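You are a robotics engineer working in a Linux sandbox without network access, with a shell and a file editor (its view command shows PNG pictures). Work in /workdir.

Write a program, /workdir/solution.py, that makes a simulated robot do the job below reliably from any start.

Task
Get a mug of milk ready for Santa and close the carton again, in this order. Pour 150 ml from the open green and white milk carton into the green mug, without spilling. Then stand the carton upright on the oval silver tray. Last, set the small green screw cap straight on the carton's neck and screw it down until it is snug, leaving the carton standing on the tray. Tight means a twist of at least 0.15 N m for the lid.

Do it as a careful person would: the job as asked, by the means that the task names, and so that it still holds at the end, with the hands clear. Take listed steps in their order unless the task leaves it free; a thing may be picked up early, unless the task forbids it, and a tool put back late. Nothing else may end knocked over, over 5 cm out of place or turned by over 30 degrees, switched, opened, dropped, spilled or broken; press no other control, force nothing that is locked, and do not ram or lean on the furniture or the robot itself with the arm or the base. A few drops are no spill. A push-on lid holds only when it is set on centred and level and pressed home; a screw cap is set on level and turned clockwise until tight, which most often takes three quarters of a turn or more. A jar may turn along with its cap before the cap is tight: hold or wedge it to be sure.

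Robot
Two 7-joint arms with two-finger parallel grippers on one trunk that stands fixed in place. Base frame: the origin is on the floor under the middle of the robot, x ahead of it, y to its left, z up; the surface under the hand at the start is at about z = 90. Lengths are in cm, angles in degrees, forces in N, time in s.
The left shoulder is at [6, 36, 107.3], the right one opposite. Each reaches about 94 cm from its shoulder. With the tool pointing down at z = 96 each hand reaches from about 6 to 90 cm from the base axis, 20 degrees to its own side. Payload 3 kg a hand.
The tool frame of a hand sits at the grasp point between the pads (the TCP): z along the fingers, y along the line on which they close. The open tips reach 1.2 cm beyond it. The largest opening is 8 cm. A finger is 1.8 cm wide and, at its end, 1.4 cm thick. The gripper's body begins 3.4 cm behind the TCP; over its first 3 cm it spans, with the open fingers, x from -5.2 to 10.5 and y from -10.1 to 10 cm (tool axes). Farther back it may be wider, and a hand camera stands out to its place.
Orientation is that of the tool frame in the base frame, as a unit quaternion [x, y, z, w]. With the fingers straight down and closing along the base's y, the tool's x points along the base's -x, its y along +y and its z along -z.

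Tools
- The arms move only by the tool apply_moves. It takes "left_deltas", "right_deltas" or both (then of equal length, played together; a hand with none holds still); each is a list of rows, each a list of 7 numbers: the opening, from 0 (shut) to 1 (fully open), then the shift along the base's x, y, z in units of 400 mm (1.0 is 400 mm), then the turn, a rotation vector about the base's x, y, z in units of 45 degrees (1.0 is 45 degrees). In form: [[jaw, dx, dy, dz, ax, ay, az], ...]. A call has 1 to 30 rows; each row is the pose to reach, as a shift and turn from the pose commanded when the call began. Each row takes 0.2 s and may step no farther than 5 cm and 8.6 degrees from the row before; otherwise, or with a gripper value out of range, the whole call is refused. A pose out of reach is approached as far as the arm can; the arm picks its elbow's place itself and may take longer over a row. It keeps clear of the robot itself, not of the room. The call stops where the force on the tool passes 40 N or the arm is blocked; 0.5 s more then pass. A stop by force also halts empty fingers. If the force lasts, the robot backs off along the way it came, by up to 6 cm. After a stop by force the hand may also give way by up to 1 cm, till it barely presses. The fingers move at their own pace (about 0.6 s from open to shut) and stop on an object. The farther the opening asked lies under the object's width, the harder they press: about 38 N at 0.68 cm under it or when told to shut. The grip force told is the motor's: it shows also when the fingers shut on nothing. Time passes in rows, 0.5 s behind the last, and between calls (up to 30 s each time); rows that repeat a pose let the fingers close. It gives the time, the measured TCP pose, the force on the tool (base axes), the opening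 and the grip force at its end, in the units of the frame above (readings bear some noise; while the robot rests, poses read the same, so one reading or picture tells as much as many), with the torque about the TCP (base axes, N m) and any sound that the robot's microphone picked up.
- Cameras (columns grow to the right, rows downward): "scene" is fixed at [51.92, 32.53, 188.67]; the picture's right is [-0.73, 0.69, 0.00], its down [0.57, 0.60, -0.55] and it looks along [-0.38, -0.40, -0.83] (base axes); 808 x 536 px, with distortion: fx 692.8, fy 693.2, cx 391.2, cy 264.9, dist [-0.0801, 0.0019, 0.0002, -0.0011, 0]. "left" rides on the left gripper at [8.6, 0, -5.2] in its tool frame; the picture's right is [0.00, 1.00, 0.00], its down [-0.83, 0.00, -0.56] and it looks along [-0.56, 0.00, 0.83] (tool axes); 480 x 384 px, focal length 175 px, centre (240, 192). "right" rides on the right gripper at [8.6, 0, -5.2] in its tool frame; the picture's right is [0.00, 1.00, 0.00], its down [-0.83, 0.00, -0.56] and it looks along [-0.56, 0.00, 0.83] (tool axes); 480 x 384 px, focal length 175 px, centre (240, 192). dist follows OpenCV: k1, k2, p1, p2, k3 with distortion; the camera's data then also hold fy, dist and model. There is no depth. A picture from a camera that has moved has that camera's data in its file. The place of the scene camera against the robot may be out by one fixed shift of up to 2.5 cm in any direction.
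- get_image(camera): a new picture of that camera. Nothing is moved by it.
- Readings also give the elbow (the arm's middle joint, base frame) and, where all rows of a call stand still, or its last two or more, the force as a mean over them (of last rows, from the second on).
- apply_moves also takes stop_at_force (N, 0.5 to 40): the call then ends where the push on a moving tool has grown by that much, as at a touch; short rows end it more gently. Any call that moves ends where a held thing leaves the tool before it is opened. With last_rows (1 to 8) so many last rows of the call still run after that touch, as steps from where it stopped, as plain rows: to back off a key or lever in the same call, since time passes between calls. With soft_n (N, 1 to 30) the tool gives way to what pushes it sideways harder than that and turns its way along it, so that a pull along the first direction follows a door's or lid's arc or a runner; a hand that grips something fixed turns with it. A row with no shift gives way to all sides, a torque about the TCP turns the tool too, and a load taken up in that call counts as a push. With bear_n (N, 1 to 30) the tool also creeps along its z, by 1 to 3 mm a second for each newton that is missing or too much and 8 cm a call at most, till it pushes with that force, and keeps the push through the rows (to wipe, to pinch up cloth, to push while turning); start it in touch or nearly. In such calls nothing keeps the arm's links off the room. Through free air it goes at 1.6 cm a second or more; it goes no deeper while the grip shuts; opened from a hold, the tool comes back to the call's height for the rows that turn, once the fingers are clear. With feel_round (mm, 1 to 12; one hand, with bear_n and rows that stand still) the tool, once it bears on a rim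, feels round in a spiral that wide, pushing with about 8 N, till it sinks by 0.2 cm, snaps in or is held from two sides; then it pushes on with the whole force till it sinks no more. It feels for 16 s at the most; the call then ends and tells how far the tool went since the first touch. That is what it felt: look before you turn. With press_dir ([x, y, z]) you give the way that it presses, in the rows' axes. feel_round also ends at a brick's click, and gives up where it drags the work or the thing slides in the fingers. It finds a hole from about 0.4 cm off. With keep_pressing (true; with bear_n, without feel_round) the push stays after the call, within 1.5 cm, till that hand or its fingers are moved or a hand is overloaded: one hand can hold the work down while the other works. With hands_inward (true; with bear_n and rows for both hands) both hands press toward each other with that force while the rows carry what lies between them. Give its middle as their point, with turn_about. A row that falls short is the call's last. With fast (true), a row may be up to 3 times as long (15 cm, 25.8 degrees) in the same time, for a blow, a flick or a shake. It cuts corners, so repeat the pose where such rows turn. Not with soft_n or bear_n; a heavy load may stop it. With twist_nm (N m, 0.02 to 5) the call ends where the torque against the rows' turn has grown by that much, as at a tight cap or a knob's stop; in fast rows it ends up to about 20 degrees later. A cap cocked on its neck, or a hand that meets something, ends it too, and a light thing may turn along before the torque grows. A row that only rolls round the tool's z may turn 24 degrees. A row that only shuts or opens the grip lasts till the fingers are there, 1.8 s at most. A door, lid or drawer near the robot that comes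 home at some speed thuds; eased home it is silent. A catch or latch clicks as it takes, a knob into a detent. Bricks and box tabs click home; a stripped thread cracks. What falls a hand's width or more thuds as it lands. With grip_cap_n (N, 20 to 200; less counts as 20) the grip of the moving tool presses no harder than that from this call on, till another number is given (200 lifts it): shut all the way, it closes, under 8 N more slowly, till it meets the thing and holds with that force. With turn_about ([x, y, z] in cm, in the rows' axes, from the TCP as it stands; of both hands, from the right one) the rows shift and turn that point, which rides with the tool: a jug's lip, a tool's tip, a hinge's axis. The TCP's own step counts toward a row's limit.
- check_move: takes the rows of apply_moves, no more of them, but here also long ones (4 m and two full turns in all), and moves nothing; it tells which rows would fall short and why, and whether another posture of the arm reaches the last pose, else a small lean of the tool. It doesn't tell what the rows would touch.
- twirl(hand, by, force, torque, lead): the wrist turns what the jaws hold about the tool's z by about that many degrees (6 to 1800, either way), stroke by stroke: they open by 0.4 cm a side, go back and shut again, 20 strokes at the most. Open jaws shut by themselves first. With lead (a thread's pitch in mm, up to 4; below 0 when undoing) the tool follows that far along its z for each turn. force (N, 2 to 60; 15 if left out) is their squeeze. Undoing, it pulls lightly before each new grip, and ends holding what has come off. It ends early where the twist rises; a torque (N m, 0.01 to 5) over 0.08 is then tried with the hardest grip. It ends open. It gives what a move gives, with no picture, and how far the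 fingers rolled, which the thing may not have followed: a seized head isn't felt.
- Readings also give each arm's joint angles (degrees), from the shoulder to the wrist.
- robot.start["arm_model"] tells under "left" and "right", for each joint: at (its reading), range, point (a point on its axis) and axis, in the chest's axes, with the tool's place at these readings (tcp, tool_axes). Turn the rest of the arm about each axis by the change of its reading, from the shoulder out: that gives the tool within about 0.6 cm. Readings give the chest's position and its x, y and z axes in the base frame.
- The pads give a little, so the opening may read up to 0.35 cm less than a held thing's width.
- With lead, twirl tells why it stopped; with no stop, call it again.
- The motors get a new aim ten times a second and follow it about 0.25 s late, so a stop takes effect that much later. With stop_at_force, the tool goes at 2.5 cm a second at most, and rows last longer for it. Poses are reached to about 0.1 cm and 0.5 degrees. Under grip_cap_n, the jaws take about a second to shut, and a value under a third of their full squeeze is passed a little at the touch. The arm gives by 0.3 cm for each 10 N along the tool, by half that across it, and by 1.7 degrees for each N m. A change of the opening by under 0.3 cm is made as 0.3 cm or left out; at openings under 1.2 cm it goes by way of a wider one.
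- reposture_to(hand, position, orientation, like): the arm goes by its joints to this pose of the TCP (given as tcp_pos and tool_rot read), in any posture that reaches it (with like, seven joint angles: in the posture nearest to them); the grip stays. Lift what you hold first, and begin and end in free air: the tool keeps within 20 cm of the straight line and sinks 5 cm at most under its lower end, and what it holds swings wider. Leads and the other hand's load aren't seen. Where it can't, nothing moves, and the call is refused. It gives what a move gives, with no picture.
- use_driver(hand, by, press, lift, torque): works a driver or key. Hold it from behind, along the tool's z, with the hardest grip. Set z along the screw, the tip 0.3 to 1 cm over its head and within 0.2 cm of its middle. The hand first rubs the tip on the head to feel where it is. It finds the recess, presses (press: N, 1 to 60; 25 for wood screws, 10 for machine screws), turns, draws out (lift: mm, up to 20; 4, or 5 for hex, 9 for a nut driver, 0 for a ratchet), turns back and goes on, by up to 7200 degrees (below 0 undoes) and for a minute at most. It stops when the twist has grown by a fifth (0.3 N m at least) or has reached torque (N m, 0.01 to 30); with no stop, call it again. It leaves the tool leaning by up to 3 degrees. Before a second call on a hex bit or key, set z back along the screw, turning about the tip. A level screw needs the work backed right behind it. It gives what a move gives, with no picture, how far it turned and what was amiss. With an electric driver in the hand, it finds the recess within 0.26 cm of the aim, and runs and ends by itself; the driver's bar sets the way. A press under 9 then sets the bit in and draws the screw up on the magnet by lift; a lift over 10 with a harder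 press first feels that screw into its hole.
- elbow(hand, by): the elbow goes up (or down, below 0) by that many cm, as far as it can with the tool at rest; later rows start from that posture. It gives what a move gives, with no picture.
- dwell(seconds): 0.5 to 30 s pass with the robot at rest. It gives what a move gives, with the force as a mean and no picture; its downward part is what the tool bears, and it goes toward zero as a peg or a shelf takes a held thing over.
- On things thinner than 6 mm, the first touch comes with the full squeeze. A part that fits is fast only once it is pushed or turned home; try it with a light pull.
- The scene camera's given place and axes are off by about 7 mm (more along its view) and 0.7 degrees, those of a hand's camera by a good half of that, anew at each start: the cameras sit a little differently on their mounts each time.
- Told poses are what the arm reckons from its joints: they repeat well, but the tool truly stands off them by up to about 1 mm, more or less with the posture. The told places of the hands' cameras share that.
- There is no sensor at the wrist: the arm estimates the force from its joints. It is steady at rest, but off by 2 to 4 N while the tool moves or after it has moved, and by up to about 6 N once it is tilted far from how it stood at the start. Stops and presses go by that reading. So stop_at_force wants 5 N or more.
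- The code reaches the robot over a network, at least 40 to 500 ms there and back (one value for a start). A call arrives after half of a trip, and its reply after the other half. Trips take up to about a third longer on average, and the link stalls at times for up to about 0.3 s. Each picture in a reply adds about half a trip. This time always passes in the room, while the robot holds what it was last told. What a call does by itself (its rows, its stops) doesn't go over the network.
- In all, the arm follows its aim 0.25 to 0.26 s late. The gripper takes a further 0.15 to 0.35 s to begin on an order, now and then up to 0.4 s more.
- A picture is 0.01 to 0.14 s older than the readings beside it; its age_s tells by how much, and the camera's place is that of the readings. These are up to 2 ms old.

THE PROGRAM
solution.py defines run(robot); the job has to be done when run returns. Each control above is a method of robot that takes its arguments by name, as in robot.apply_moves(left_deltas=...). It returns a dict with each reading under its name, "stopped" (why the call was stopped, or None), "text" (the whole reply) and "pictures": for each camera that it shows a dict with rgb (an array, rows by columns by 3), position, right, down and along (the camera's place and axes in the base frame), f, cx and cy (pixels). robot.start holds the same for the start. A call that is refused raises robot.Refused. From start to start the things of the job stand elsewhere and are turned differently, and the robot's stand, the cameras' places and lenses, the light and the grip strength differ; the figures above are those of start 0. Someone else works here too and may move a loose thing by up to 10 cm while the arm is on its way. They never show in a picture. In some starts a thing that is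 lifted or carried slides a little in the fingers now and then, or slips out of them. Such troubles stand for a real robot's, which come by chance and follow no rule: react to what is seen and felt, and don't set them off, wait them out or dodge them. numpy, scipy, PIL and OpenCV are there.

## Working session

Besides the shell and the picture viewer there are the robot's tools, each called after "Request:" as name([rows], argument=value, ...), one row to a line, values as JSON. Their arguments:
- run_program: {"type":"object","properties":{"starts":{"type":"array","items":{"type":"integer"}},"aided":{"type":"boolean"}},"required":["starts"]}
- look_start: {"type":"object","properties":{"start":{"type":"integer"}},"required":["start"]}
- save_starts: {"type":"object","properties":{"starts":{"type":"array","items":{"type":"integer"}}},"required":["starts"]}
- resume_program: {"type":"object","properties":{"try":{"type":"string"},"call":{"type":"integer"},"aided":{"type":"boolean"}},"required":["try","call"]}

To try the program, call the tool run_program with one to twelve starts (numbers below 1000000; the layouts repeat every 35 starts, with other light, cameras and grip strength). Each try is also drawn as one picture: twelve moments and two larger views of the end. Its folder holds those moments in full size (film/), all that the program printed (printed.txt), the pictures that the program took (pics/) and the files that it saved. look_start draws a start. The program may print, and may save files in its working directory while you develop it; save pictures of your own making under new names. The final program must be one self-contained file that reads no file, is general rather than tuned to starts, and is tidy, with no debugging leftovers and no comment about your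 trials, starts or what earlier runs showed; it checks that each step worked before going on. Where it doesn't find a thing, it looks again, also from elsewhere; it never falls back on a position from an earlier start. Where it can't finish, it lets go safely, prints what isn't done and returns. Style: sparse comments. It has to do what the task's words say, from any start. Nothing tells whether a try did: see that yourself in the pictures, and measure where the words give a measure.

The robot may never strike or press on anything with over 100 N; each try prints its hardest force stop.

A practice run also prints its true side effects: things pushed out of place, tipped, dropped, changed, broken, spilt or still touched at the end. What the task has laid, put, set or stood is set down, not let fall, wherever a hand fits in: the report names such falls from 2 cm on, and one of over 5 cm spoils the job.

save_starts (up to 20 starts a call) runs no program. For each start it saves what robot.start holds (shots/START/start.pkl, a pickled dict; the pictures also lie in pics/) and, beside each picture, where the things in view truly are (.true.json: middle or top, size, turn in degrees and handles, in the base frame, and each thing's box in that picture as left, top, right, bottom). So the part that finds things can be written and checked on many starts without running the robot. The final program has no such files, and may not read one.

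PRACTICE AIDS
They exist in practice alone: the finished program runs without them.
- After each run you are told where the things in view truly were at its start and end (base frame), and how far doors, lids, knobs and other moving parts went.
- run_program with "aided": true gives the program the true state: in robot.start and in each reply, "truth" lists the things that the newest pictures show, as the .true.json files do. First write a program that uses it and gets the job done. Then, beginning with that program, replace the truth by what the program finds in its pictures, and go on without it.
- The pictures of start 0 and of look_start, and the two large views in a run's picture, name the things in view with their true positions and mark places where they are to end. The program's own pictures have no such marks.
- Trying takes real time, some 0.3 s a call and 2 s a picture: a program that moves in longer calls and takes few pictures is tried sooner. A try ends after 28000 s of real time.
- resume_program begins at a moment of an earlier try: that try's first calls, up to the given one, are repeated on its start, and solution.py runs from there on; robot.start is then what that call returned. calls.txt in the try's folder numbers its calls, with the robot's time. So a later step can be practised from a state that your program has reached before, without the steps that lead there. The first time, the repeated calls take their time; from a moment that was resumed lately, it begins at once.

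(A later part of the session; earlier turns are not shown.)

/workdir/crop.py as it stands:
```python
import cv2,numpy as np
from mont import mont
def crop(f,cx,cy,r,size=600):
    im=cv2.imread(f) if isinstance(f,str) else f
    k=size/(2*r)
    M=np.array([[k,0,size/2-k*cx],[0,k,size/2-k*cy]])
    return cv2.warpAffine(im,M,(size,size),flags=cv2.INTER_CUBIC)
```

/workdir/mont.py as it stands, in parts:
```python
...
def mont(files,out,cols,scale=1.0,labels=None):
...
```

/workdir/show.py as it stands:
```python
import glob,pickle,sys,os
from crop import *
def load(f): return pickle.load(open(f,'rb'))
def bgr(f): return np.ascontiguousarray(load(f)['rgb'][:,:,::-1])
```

View /workdir/v/a.png

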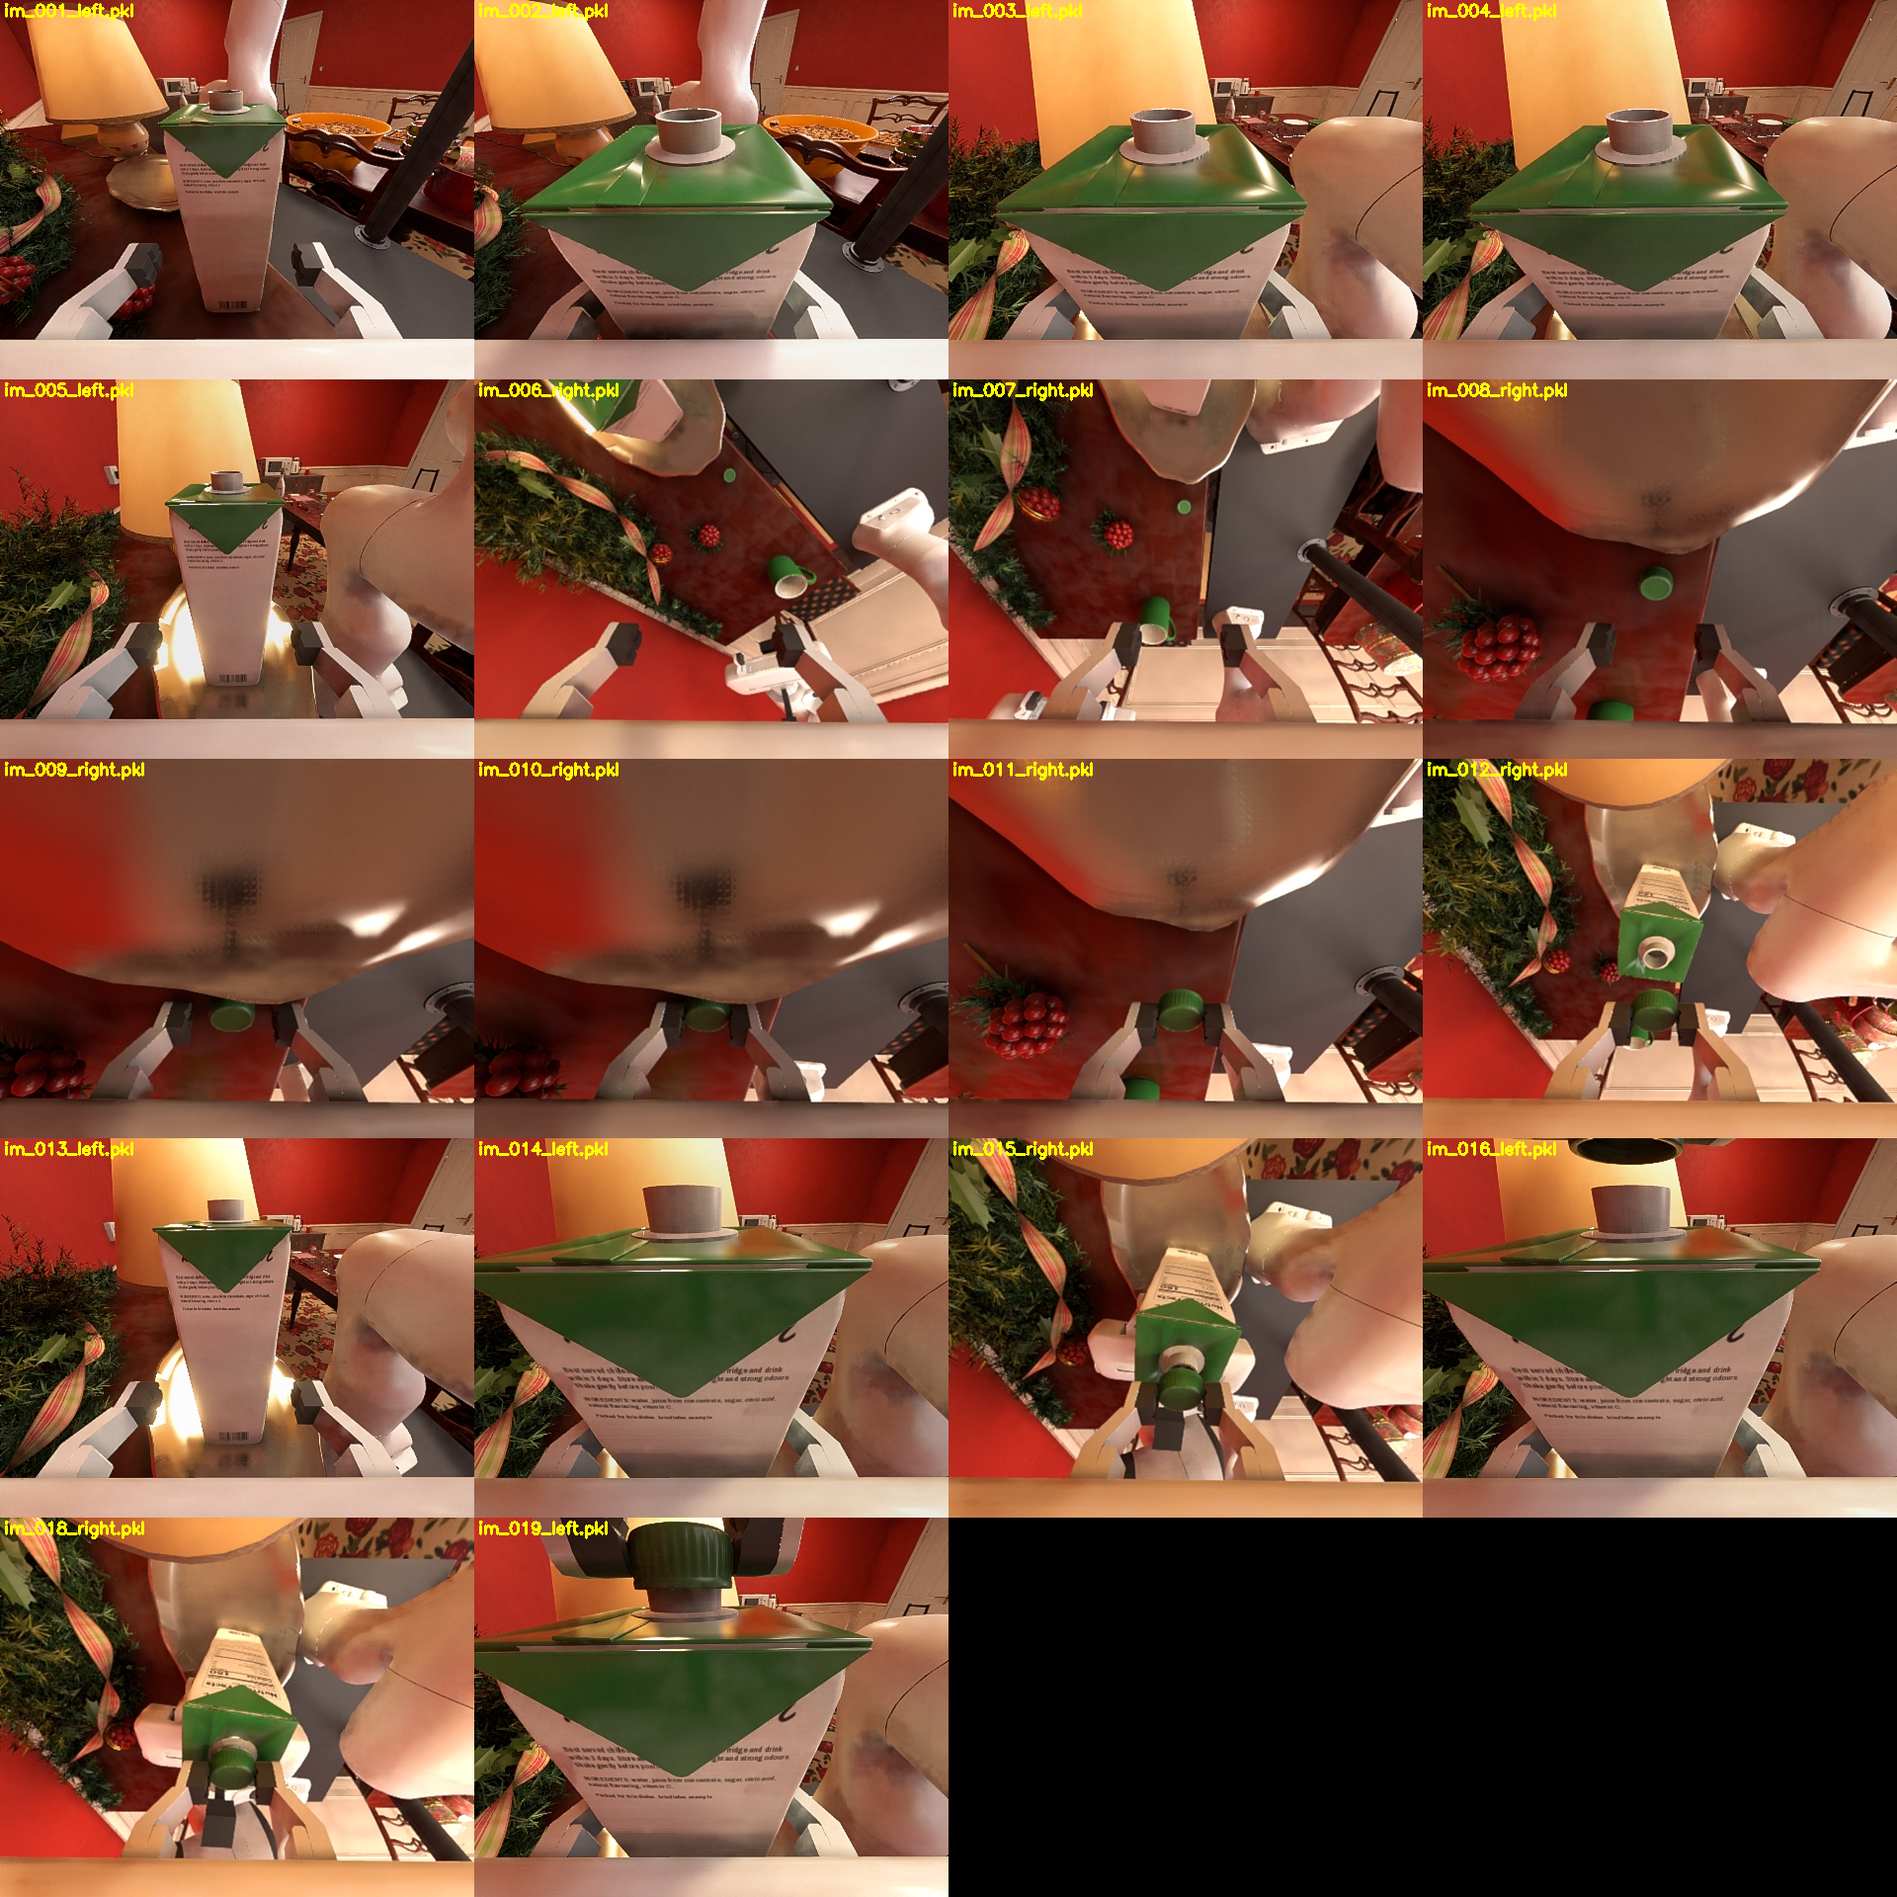

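View /workdir/v/b.png

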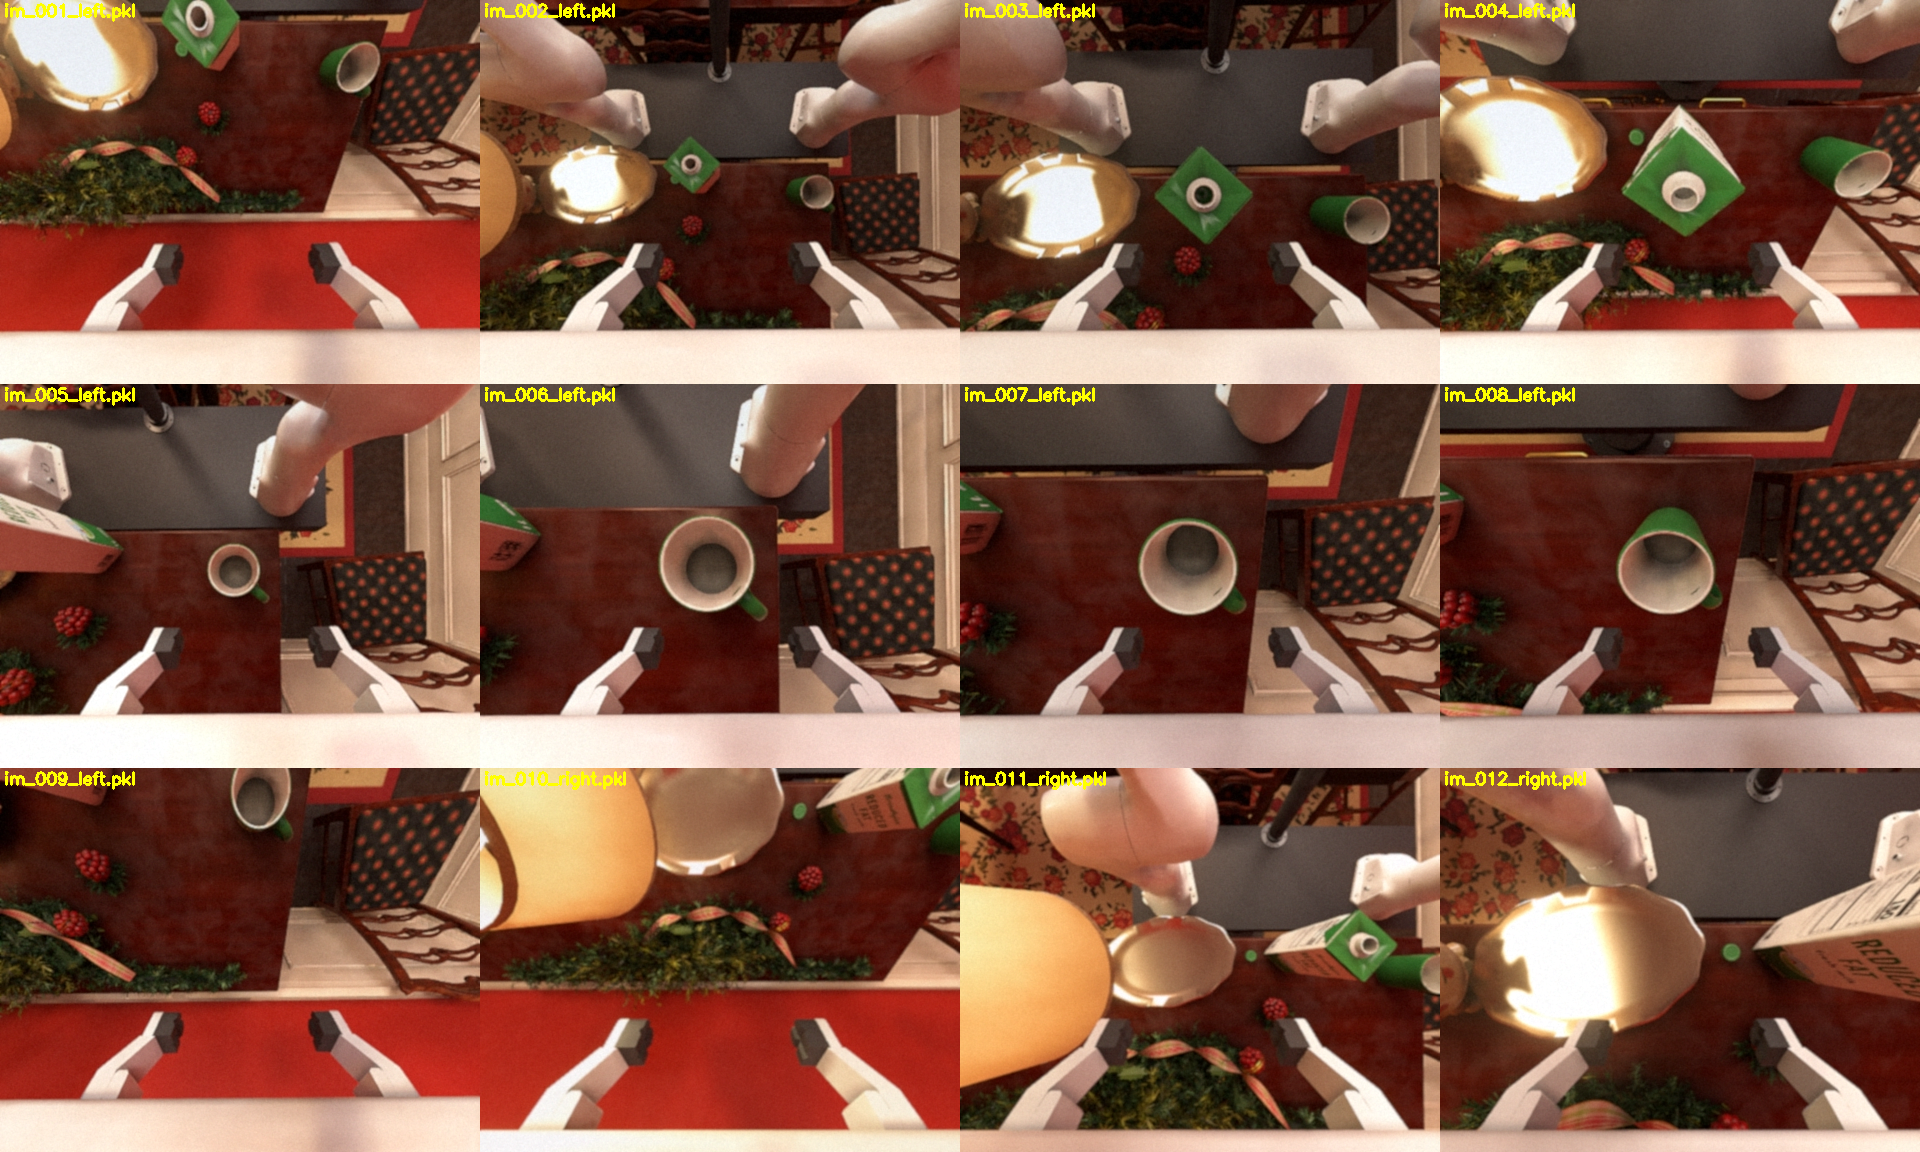

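```bash
cd /workdir; cat > t1.py <<'E'
from show import *
fs=sorted(glob.glob('runs/004_start10/im_*.pkl'))
o=[]
for i,(cx,cy) in zip((5,6,7,4),((227,182),(229,182),(226,180),(234,186))):
    P=load(fs[i]); print({k:np.round(v,3) if k not in('rgb','state') else 0 for k,v in P.items() if k not in ('model','truth')})
    print([t for t in P['state'].get('truth',[]) if t['name']=='mug'])
    o.append(crop(bgr(fs[i]),cx,cy,70,700))
mont(o,'v/a.png',2)
E
python t1.py
```

```text
{'position': array([ 31.19,  24.  , 112.95]), 'right': array([0.002, 1.   , 0.006]), 'down': array([ 1.   , -0.002,  0.002]), 'along': array([ 0.002,  0.006, -1.   ]), 'f': np.float64(174.7), 'cx': np.float64(240.0), 'cy': np.float64(192.0), 'age_s': np.float64(0.045), 'rgb': 0, 'state': 0}
[{'name': 'mug', 'centre': [31.2, 24.0, 94.7], 'size': [11.6, 7.8, 9.5], 'yaw': 46.0, 'tilt': 0, 'foot_top_z': [90.0, 99.5], 'handles': [[34.9, 27.9, 95.5]]}]
{'position': array([ 26.21,  23.95, 112.02]), 'right': array([-0.001,  1.   , -0.   ]), 'down': array([0.944, 0.001, 0.331]), 'along': array([ 0.331,  0.   , -0.944]), 'f': np.float64(174.7), 'cx': np.float64(240.0), 'cy': np.float64(192.0), 'age_s': np.float64(0.025), 'rgb': 0, 'state': 0}
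[{'name': 'mug', 'centre': [31.2, 24.0, 94.7], 'size': [11.6, 7.8, 9.5], 'yaw': 46.0, 'tilt': 0, 'foot_top_z': [90.0, 99.5], 'handles': [[34.9, 27.9, 95.5]]}]
{'position': array([ 23.18,  24.07, 110.93]), 'right': array([-0.001,  1.   ,  0.004]), 'down': array([ 0.855, -0.001,  0.519]), 'along': array([ 0.519,  0.004, -0.855]), 'f': np.float64(174.7), 'cx': np.float64(240.0), 'cy': np.float64(192.0), 'age_s': np.float64(0.019), 'rgb': 0, 'state': 0}
[{'name': 'mug', 'centre': [31.2, 24.0, 94.7], 'size': [11.6, 7.8, 9.5], 'yaw': 46.0, 'tilt': 0, 'foot_top_z': [90.0, 99.5], 'handles': [[34.9, 27.9, 95.5]]}]
{'position': array([ 31.17,  24.11, 124.97]), 'right': array([ 0.002,  1.   , -0.006]), 'down': array([ 1.   , -0.002,  0.   ]), 'along': array([ 0.   , -0.006, -1.   ]), 'f': np.float64(174.7), 'cx': np.float64(240.0), 'cy': np.float64(192.0), 'age_s': np.float64(0.031), 'rgb': 0, 'state': 0}
[{'name': 'mug', 'centre': [31.2, 24.0, 94.7], 'size': [11.6, 7.8, 9.5], 'yaw': 46.0, 'tilt': 0, 'foot_top_z': [90.0, 99.5], 'handles': [[34.9, 27.9, 95.5]]}]
```

View /workdir/v/a.png

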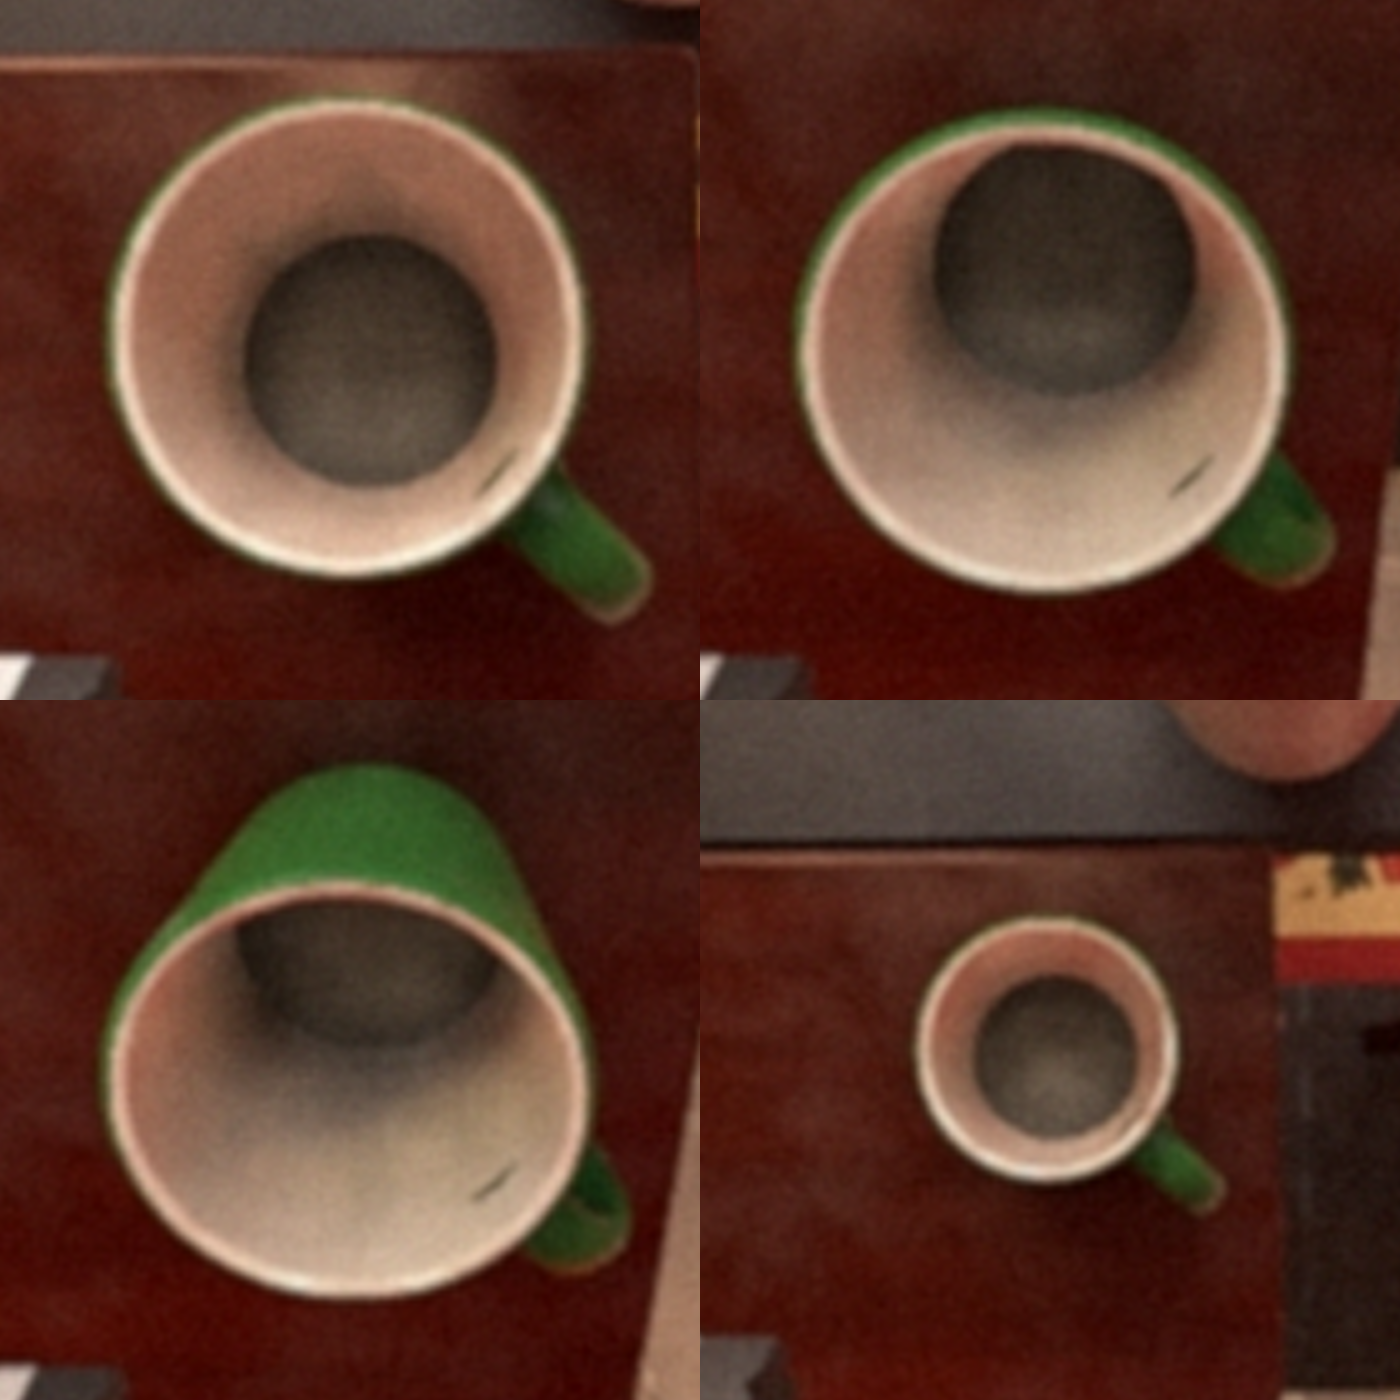

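```bash
cd /workdir; cat > t1.py <<'E'
from show import *
import numpy as np
S=[]
for n in range(35):
    D=load(f'shots/{n}/start.pkl')
    for c in ('left','right'):
        im=D['pictures'][c]['rgb']; g=cv2.cvtColor(im,cv2.COLOR_RGB2GRAY).astype(float)
        gb=cv2.GaussianBlur(g,(0,0),.7)
        sharp=np.abs(np.diff(gb[225:345,60:420],axis=0)).max()/np.abs(np.diff(cv2.GaussianBlur(g,(0,0),2)[225:345,60:420],axis=0)).max()
        S.append((round(sharp,2),n,c,D['pictures'][c]['f']))
S.sort(reverse=True); print(S)
o=[]
for _,n,c,f in S[:4]:
    im=load(f'shots/{n}/start.pkl')['pictures'][c]['rgb'][:,:,::-1]
    im=np.clip(255*(im/255.)**.7,0,255).astype(np.uint8)
    o+= [crop(im,130,290,65,780)]
mont(o,'v/a.png',2)
E
python t1.py
```

```text
[(np.float64(3.24), 28, 'right', 174.7), (np.float64(3.08), 1, 'left', 174.7), (np.float64(3.07), 5, 'right', 174.7), (np.float64(2.99), 25, 'right', 174.7), (np.float64(2.89), 22, 'left', 174.7), (np.float64(2.86), 19, 'right', 174.7), (np.float64(2.85), 29, 'right', 174.7), (np.float64(2.83), 30, 'left', 174.7), (np.float64(2.77), 32, 'right', 174.7), (np.float64(2.76), 22, 'right', 174.7), (np.float64(2.73), 24, 'left', 174.7), (np.float64(2.73), 18, 'right', 174.7), (np.float64(2.73), 15, 'left', 174.7), (np.float64(2.72), 26, 'left', 174.7), (np.float64(2.71), 0, 'right', 174.7), (np.float64(2.64), 2, 'left', 174.7), (np.float64(2.62), 20, 'left', 174.7), (np.float64(2.61), 13, 'left', 174.7), (np.float64(2.57), 31, 'right', 174.7), (np.float64(2.54), 8, 'right', 174.7), (np.float64(2.52), 23, 'left', 174.7), (np.float64(2.51), 14, 'left', 174.7), (np.float64(2.5), 27, 'left', 174.7), (np.float64(2.5), 9, 'right', 174.7), (np.float64(2.48), 3, 'right', 174.7), (np.float64(2.45), 30, 'right', 174.7), (np.float64(2.45), 29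, 'left', 174.7), (np.float64(2.45), 6, 'left', 174.7), (np.float64(2.44), 2, 'right', 174.7), (np.float64(2.43), 24, 'right', 174.7), (np.float64(2.42), 16, 'left', 174.7), (np.float64(2.4), 28, 'left', 174.7), (np.float64(2.39), 16, 'right', 174.7), (np.float64(2.36), 4, 'left', 174.7), (np.float64(2.36), 1, 'right', 174.7), (np.float64(2.34), 13, 'right', 174.7), (np.float64(2.34), 0, 'left', 174.7), (np.float64(2.32), 15, 'right', 174.7), (np.float64(2.32), 11, 'left', 174.7), (np.float64(2.3), 31, 'left', 174.7), (np.float64(2.29), 27, 'right', 174.7), (np.float64(2.24), 12, 'left', 174.7), (np.float64(2.24), 11, 'right', 174.7), (np.float64(2.22), 34, 'right', 174.7), (np.float64(2.2), 8, 'left', 174.7), (np.float64(2.2), 7, 'left', 174.7), (np.float64(2.18), 21, 'right', 174.7), (np.float64(2.17), 26, 'right', 174.7), (np.float64(2.17), 4, 'right', 174.7), (np.float64(2.16), 17, 'left', 174.7), (np.float64(2.15), 34, 'left', 174.7), (np.float64(2.09), 17, 'right', 174.7), (np.float64(2.08), 5, 'left', 174.7), (np.float64(2.07), 9, 'left', 174.7), (np.float64(2.06), 7, 'right', 174.7), (np.float64(2.05), 33, 'right', 174.7), (np.float64(2.04), 6, 'right', 174.7), (np.float64(1.97), 18, 'left', 174.7), (np.float64(1.96), 33, 'left', 174.7), (np.float64(1.95), 23, 'right', 174.7), (np.float64(1.94), 21, 'left', 174.7), (np.float64(1.92), 14, 'right', 174.7), (np.float64(1.88), 10, 'left', 174.7), (np.float64(1.87), 10, 'right', 174.7), (np.float64(1.82), 25, 'left', 174.7), (np.float64(1.79), 3, 'left', 174.7), (np.float64(1.78), 19, 'left', 174.7), (np.float64(1.77), 12, 'right', 174.7), (np.float64(1.75), 32, 'left', 174.7), (np.float64(1.75), 20, 'right', 174.7)]
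```

View /workdir/v/a.png

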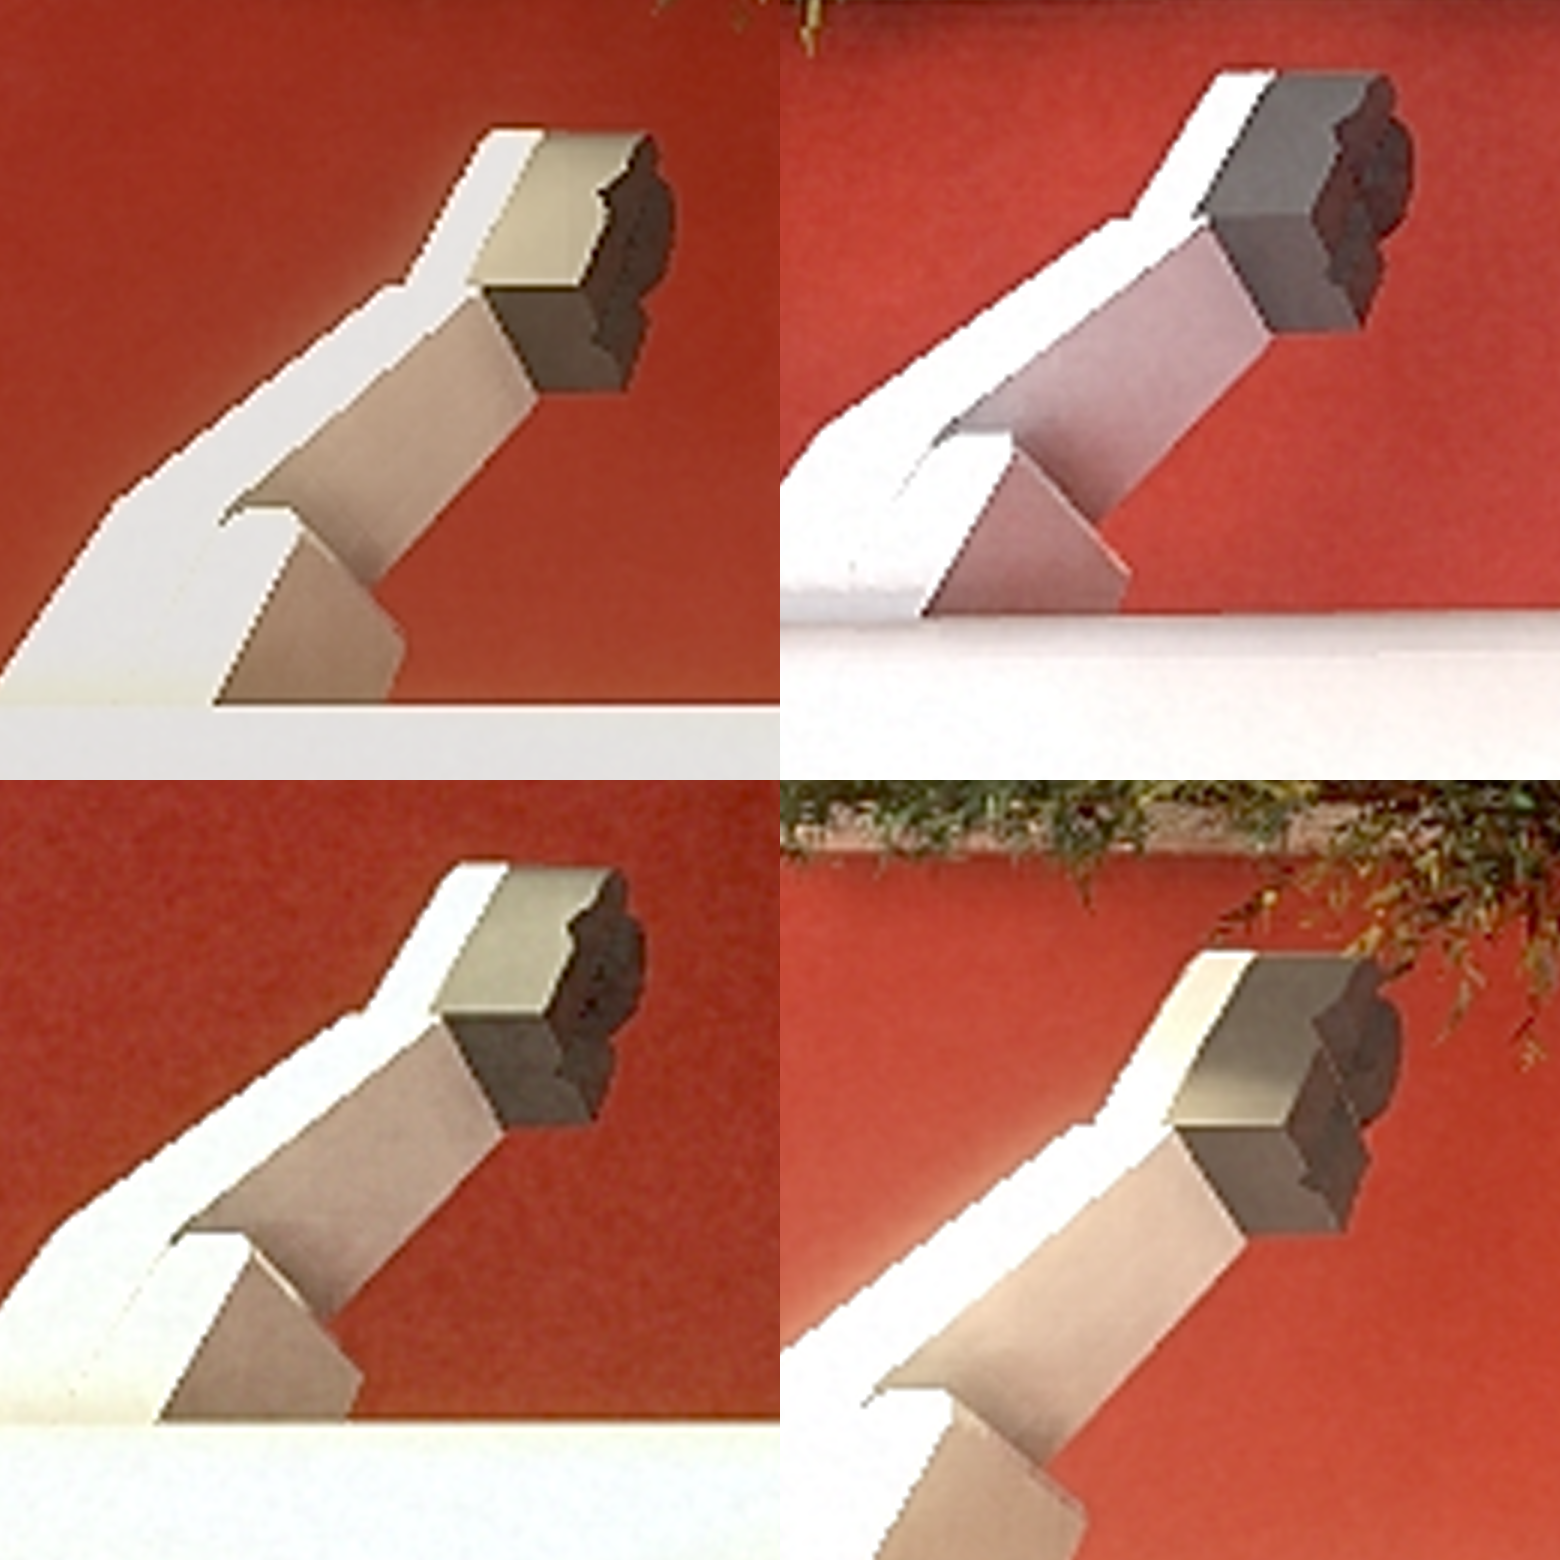

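```bash
mkdir -p /workdir/dev; cd /workdir; cat > src/p0_geo.py <<'E'
"""Pour 150 ml of milk into the mug, stand the carton on the tray and screw its cap on.

The left hand holds the carton. The right hand watches the level in the mug and fits the cap.
Lengths are in cm and angles in degrees.
"""
import cv2
import numpy as np
from scipy import ndimage
from scipy.spatial.transform import Rotation

UP = np.array([0.0, 0.0, 1.0])
FLAT = np.array([1.0, 1.0, 0.0])


class Trouble(Exception):
    pass


# ---------------------------------------------------------------- geometry

def sin(a):
    return np.sin(np.radians(a))


def cos(a):
    return np.cos(np.radians(a))


def norm(v):
    return float(np.linalg.norm(v))


def unit(v):
    v = np.asarray(v, float)
    return v / np.maximum(np.linalg.norm(v, axis=-1, keepdims=True), 1e-9)


def wrap(a, period=360):
    return (a + period / 2) % period - period / 2


def heading(a):
    a = np.asarray(a, float)
    return np.stack([cos(a), sin(a), 0 * a], -1)


def bearing(v):
    return float(np.degrees(np.arctan2(v[1], v[0])))


def rotation(v):
    return Rotation.from_rotvec(np.asarray(v, float), degrees=True).as_matrix()


def turn_of(R):
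    return Rotation.from_matrix(R).as_rotvec(degrees=True)


def frame(z, x):
    z = unit(z)
    x = unit(x - z * np.dot(x, z))
    return np.column_stack([x, np.cross(z, x), z])


def pointing_down(a):
    return frame(-UP, heading(a))


def pointing_level(a):
    return frame(heading(a), UP)


def segment(a, b, n=10):
    return np.linspace(np.asarray(a, float), np.asarray(b, float), n)


def arc(radius, z, start=0, end=360, n=48):
    return radius * heading(start + (np.arange(n) + 0.5) * (end - start) / n) + z * UP


def disc(inner, outer, scale):
    n = int(np.ceil(outer * scale))
    r = np.hypot(*np.mgrid[-n:n + 1, -n:n + 1]) / scale
    k = ((r >= inner) & (r <= outer)).astype(np.float32)
    return k / k.sum()

E
cat > dev/v0.py <<'E'
import sys; sys.path[:0]=['/workdir','/workdir/src']
from p0_geo import *
from show import *
np.set_printoptions(precision=3,suppress=True,linewidth=200)
def sample(img,uv):
    uv=np.asarray(uv,np.float32); s=uv.shape[:-1]
    m=uv.reshape(-1,s[-1],2)
    o=cv2.remap(img,m,None,cv2.INTER_LINEAR,borderMode=cv2.BORDER_REPLICATE)
    return o.reshape(s+img.shape[2:])
E
cat > dev/fsfm.py <<'E'
from v0 import *
from scipy.optimize import least_squares
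CAM=np.array([8.6,0,-5.2])
D=load('shots/0/start.pkl'); P=D['pictures']['left']; R=Rotation.from_quat(D['left_tool_rot']).as_matrix()
print(R.T@np.array([P['right'],P['down'],P['along']]).T, R.T@(np.array(P['position'])-D['left_tcp_pos']))
import collections
for n in range(0,35,7):
    D=load(f'shots/{n}/start.pkl')
    for c in ('left','right'):
        P=D['pictures'][c]; R=Rotation.from_quat(D[c+'_tool_rot']).as_matrix()
        print(n,c,(R.T@np.array([P['right'],P['down'],P['along']]).T).T.ravel(), R.T@(np.array(P['position'])-D[c+'_tcp_pos']),D[c+'_gripper_width'],P['f'],P['cx'],P['cy'],P.get('dist'))
E
python dev/fsfm.py
```

```text
[[-0.001 -0.827 -0.562]
 [ 1.    -0.002  0.001]
 [-0.002 -0.562  0.827]] [ 8.53  0.02 -5.17]
0 left [-0.001  1.    -0.002 -0.827 -0.002 -0.562 -0.562  0.001  0.827] [ 8.53  0.02 -5.17] 8.01 174.7 240.0 192.0 None
0 right [-0.001  1.    -0.002 -0.828 -0.002 -0.561 -0.561  0.001  0.828] [ 8.56 -0.08 -5.33] 8.01 174.7 240.0 192.0 None
7 left [ 0.001  1.    -0.    -0.826  0.001 -0.563 -0.563  0.001  0.826] [ 8.73 -0.01 -5.14] 8.01 174.7 240.0 192.0 None
7 right [ 0.001  1.    -0.    -0.826  0.001 -0.563 -0.563  0.001  0.826] [ 8.76  0.01 -5.35] 8.01 174.7 240.0 192.0 None
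14 left [ 0.001  1.     0.    -0.826  0.001 -0.564 -0.564  0.001  0.826] [ 8.69 -0.07 -5.18] 7.99 174.7 240.0 192.0 None
14 right [-0.     1.    -0.    -0.827 -0.    -0.563 -0.563  0.     0.827] [ 8.76  -0.072 -5.35 ] 7.99 174.7 240.0 192.0 None
21 left [-0.002  1.    -0.    -0.827 -0.002 -0.562 -0.562 -0.001  0.827] [ 8.51   0.057 -5.047] 7.99 174.7 240.0 192.0 None
21 right [ 0.     1.    -0.001 -0.827 -0.001 -0.562 -0.562  0.001  0.827] [ 8.519 -0.037 -5.347] 7.99 174.7 240.0 192.0 None
28 left [ 0.002  1.     0.001 -0.827  0.002 -0.562 -0.561  0.     0.827] [ 8.62  0.05 -5.12] 8.0 174.7 240.0 192.0 None
28 right [ 0.002  1.     0.001 -0.828  0.002 -0.561 -0.561  0.001  0.828] [ 8.579  0.13  -5.344] 8.0 174.7 240.0 192.0 None
```

```bash
cd /workdir; cat > dev/t.py <<'E'
from v0 import *
for f in sorted(glob.glob('runs/009_start13/im_*.pkl'))+sorted(glob.glob('runs/004_start10/im_*.pkl')):
    P=load(f); c=f[:-4].split('_')[-1]
    if c=='scene': continue
    D=P['state']; R=Rotation.from_quat(D[c+'_tool_rot']).as_matrix()
    print(f[-20:],(R.T@np.array([P['right'],P['down'],P['along']]).T).T.ravel(), R.T@(np.array(P['position'])-D[c+'_tcp_pos']),D[c+'_gripper_width'],D[c+'_tcp_pos'],D[c+'_tool_rot'])
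for n in (10,13):
    D=load(f'shots/{n}/start.pkl')
    for c in ('left','right'):
        P=D['pictures'][c]; R=Rotation.from_quat(D[c+'_tool_rot']).as_matrix()
        print(n,c,(R.T@np.array([P['right'],P['down'],P['along']]).T).T.ravel(), R.T@(np.array(P['position'])-D[c+'_tcp_pos']))
E
python dev/t.py
```

```text
rt13/im_001_left.pkl [ 0.001  1.    -0.002 -0.826 -0.    -0.563 -0.563  0.002  0.826] [ 8.633  0.04  -5.192] 8.0 [32.26, -1.77, 105.41] [0.309, -0.635, 0.313, 0.635]
rt13/im_002_left.pkl [-0.002  1.    -0.003 -0.827 -0.003 -0.562 -0.562  0.002  0.827] [ 8.6    0.063 -5.259] 6.66 [28.36, -6.88, 105.59] [-0.311, 0.635, -0.313, -0.634]
rt13/im_003_left.pkl [-0.002  1.    -0.001 -0.827 -0.002 -0.563 -0.562 -0.     0.827] [ 8.61   0.058 -5.233] 6.65 [26.87, -34.31, 107.53] [0.454, -0.543, 0.454, 0.543]
rt13/im_004_left.pkl [ 0.     1.    -0.001 -0.827  0.    -0.563 -0.563  0.001  0.827] [ 8.609  0.041 -5.234] 7.94 [26.86, -34.32, 107.53] [-0.453, 0.543, -0.454, -0.542]
rt13/im_005_left.pkl [-0.002  1.     0.001 -0.827 -0.    -0.562 -0.563 -0.002  0.827] [ 8.61   0.091 -5.239] 7.94 [28.08, -27.43, 107.51] [0.453, -0.543, 0.453, 0.543]
t13/im_006_right.pkl [ 0.     1.    -0.002 -0.826 -0.001 -0.563 -0.563  0.002  0.826] [ 8.599  0.057 -5.327] 8.0 [32.01, -17.96, 128.02] [-0.341, 0.94, -0.004, 0.0]
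t13/im_007_right.pkl [-0.003  1.     0.    -0.827 -0.002 -0.561 -0.561 -0.002  0.827] [ 8.578  0.048 -5.328] 4.8 [25.99, -17.99, 119.99] [0.71, -0.705, -0.002, 0.003]
t13/im_008_right.pkl [ 0.     1.    -0.    -0.826  0.    -0.564 -0.564  0.     0.826] [ 8.532  0.021 -5.234] 4.8 [25.99, -18.03, 96.01] [0.708, -0.706, -0.001, 0.004]
t13/im_009_right.pkl [-0.002  1.    -0.001 -0.827 -0.002 -0.563 -0.563 -0.001  0.827] [ 8.563  0.011 -5.332] 4.8 [25.98, -18.05, 91.47] [0.709, -0.705, -0.002, 0.001]
t13/im_010_right.pkl [-0.002  1.    -0.001 -0.827 -0.002 -0.563 -0.563 -0.001  0.827] [ 8.573  0.001 -5.332] 2.63 [25.97, -18.03, 91.48] [0.709, -0.705, -0.002, 0.001]
t13/im_011_right.pkl [ 0.001  1.    -0.001 -0.827 -0.    -0.563 -0.563  0.001  0.827] [ 8.512 -0.003 -5.362] 2.63 [26.0, -18.03, 96.02] [0.708, -0.706, -0.002, 0.001]
t13/im_012_right.pkl [-0.001  1.     0.    -0.828 -0.001 -0.561 -0.561 -0.001  0.828] [ 8.548  0.006 -5.347] 2.63 [26.68, -34.84, 121.16] [0.709, -0.705, -0.004, 0.001]
rt13/im_013_left.pkl [-0.001  1.    -0.    -0.826 -0.001 -0.563 -0.563 -0.     0.826] [ 8.604  0.024 -5.245] 7.94 [27.98, -28.0, 105.93] [-0.453, 0.542, -0.457, -0.541]
rt13/im_014_left.pkl [-0.002  1.    -0.002 -0.827 -0.003 -0.563 -0.562  0.     0.827] [ 8.613  0.052 -5.246] 6.67 [26.79, -34.35, 105.93] [-0.454, 0.542, -0.457, -0.54]
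t13/im_015_right.pkl [-0.002  1.     0.001 -0.826 -0.001 -0.563 -0.563 -0.002  0.826] [ 8.563  0.036 -5.302] 2.63 [26.74, -34.88, 117.39] [0.709, -0.705, -0.003, 0.002]
rt13/im_016_left.pkl [-0.003  1.    -0.001 -0.827 -0.003 -0.562 -0.562 -0.001  0.827] [ 8.609  0.069 -5.263] 6.67 [26.79, -34.35, 105.93] [-0.454, 0.542, -0.456, -0.54]
t13/im_018_right.pkl [-0.002  1.     0.001 -0.826 -0.001 -0.563 -0.563 -0.002  0.826] [ 8.563  0.026 -5.292] 2.63 [26.73, -34.89, 116.24] [0.709, -0.705, -0.003, 0.002]
rt13/im_019_left.pkl [-0.003  1.    -0.001 -0.827 -0.003 -0.562 -0.562 -0.001  0.827] [ 8.609  0.069 -5.263] 6.67 [26.78, -34.35, 105.93] [-0.454, 0.542, -0.456, -0.54]
rt10/im_001_left.pkl [-0.003  1.     0.001 -0.828 -0.002 -0.561 -0.561 -0.002  0.828] [ 8.59   0.047 -5.16 ] 8.0 [39.98, 0.0, 135.04] [-0.001, 1.0, 0.0, 0.0]
rt10/im_002_left.pkl [ 0.     1.    -0.001 -0.828 -0.    -0.561 -0.561  0.001  0.828] [ 8.609  0.022 -5.211] 8.0 [34.26, 0.07, 130.89] [0.001, 0.956, -0.001, -0.293]
rt10/im_003_left.pkl [ 0.001  1.    -0.    -0.826  0.    -0.563 -0.563  0.     0.826] [ 8.571  0.017 -5.218] 8.0 [29.37, -4.96, 118.82] [0.001, 0.956, 0.0, -0.295]
rt10/im_004_left.pkl [-0.001  1.     0.001 -0.826 -0.    -0.564 -0.564 -0.001  0.826] [ 8.68   0.045 -5.196] 8.0 [27.59, -4.91, 117.2] [-0.002, 0.999, 0.001, -0.038]
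rt10/im_005_left.pkl [ 0.     1.    -0.001 -0.827 -0.    -0.562 -0.562  0.001  0.827] [ 8.58  -0.012 -5.173] 8.0 [35.36, 24.05, 115.87] [0.002, 0.956, -0.003, -0.294]
rt10/im_006_left.pkl [ 0.     1.    -0.002 -0.826 -0.001 -0.564 -0.564  0.002  0.826] [ 8.624  0.01  -5.203] 8.0 [35.4, 24.02, 103.8] [0.0, 0.956, 0.002, -0.294]
rt10/im_007_left.pkl [-0.001  1.    -0.002 -0.827 -0.002 -0.563 -0.563  0.001  0.827] [ 8.614  0.033 -5.175] 8.0 [33.2, 23.92, 104.8] [-0.001, 0.992, -0.001, -0.13]
rt10/im_008_left.pkl [-0.001  1.     0.    -0.828 -0.    -0.561 -0.561 -0.001  0.828] [ 8.62   0.059 -5.196] 8.0 [31.53, 24.05, 105.31] [-0.001, 1.0, 0.002, -0.025]
rt10/im_009_left.pkl [ 0.     1.    -0.001 -0.828 -0.    -0.56  -0.56   0.001  0.828] [ 8.551 -0.007 -5.119] 8.0 [44.9, 19.99, 125.03] [0.001, 1.0, 0.001, -0.003]
t10/im_010_right.pkl [-0.     1.    -0.003 -0.828 -0.002 -0.56  -0.56   0.002  0.828] [ 8.559  0.029 -5.307] 8.0 [39.98, -30.01, 134.97] [0.0, 1.0, -0.001, 0.001]
t10/im_011_right.pkl [ 0.001  1.    -0.001 -0.826  0.    -0.563 -0.563  0.001  0.826] [ 8.618  0.022 -5.321] 8.0 [31.58, -25.82, 125.91] [0.001, 0.955, 0.001, -0.297]
t10/im_012_right.pkl [ 0.001  1.    -0.001 -0.827 -0.    -0.563 -0.563  0.001  0.827] [ 8.626 -0.04  -5.228] 8.0 [31.63, -20.76, 108.87] [0.0, 0.956, 0.0, -0.295]
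10 left [-0.     1.    -0.    -0.827 -0.001 -0.563 -0.563  0.     0.827] [ 8.58   0.04  -5.153]
10 right [-0.     1.    -0.001 -0.827 -0.001 -0.562 -0.562  0.001  0.827] [ 8.56  0.02 -5.32]
13 left [-0.001  1.     0.    -0.827 -0.001 -0.563 -0.563 -0.001  0.827] [ 8.68  0.09 -5.18]
13 right [-0.001  1.    -0.001 -0.827 -0.002 -0.563 -0.563 -0.     0.827] [ 8.67   0.107 -5.31 ]
```

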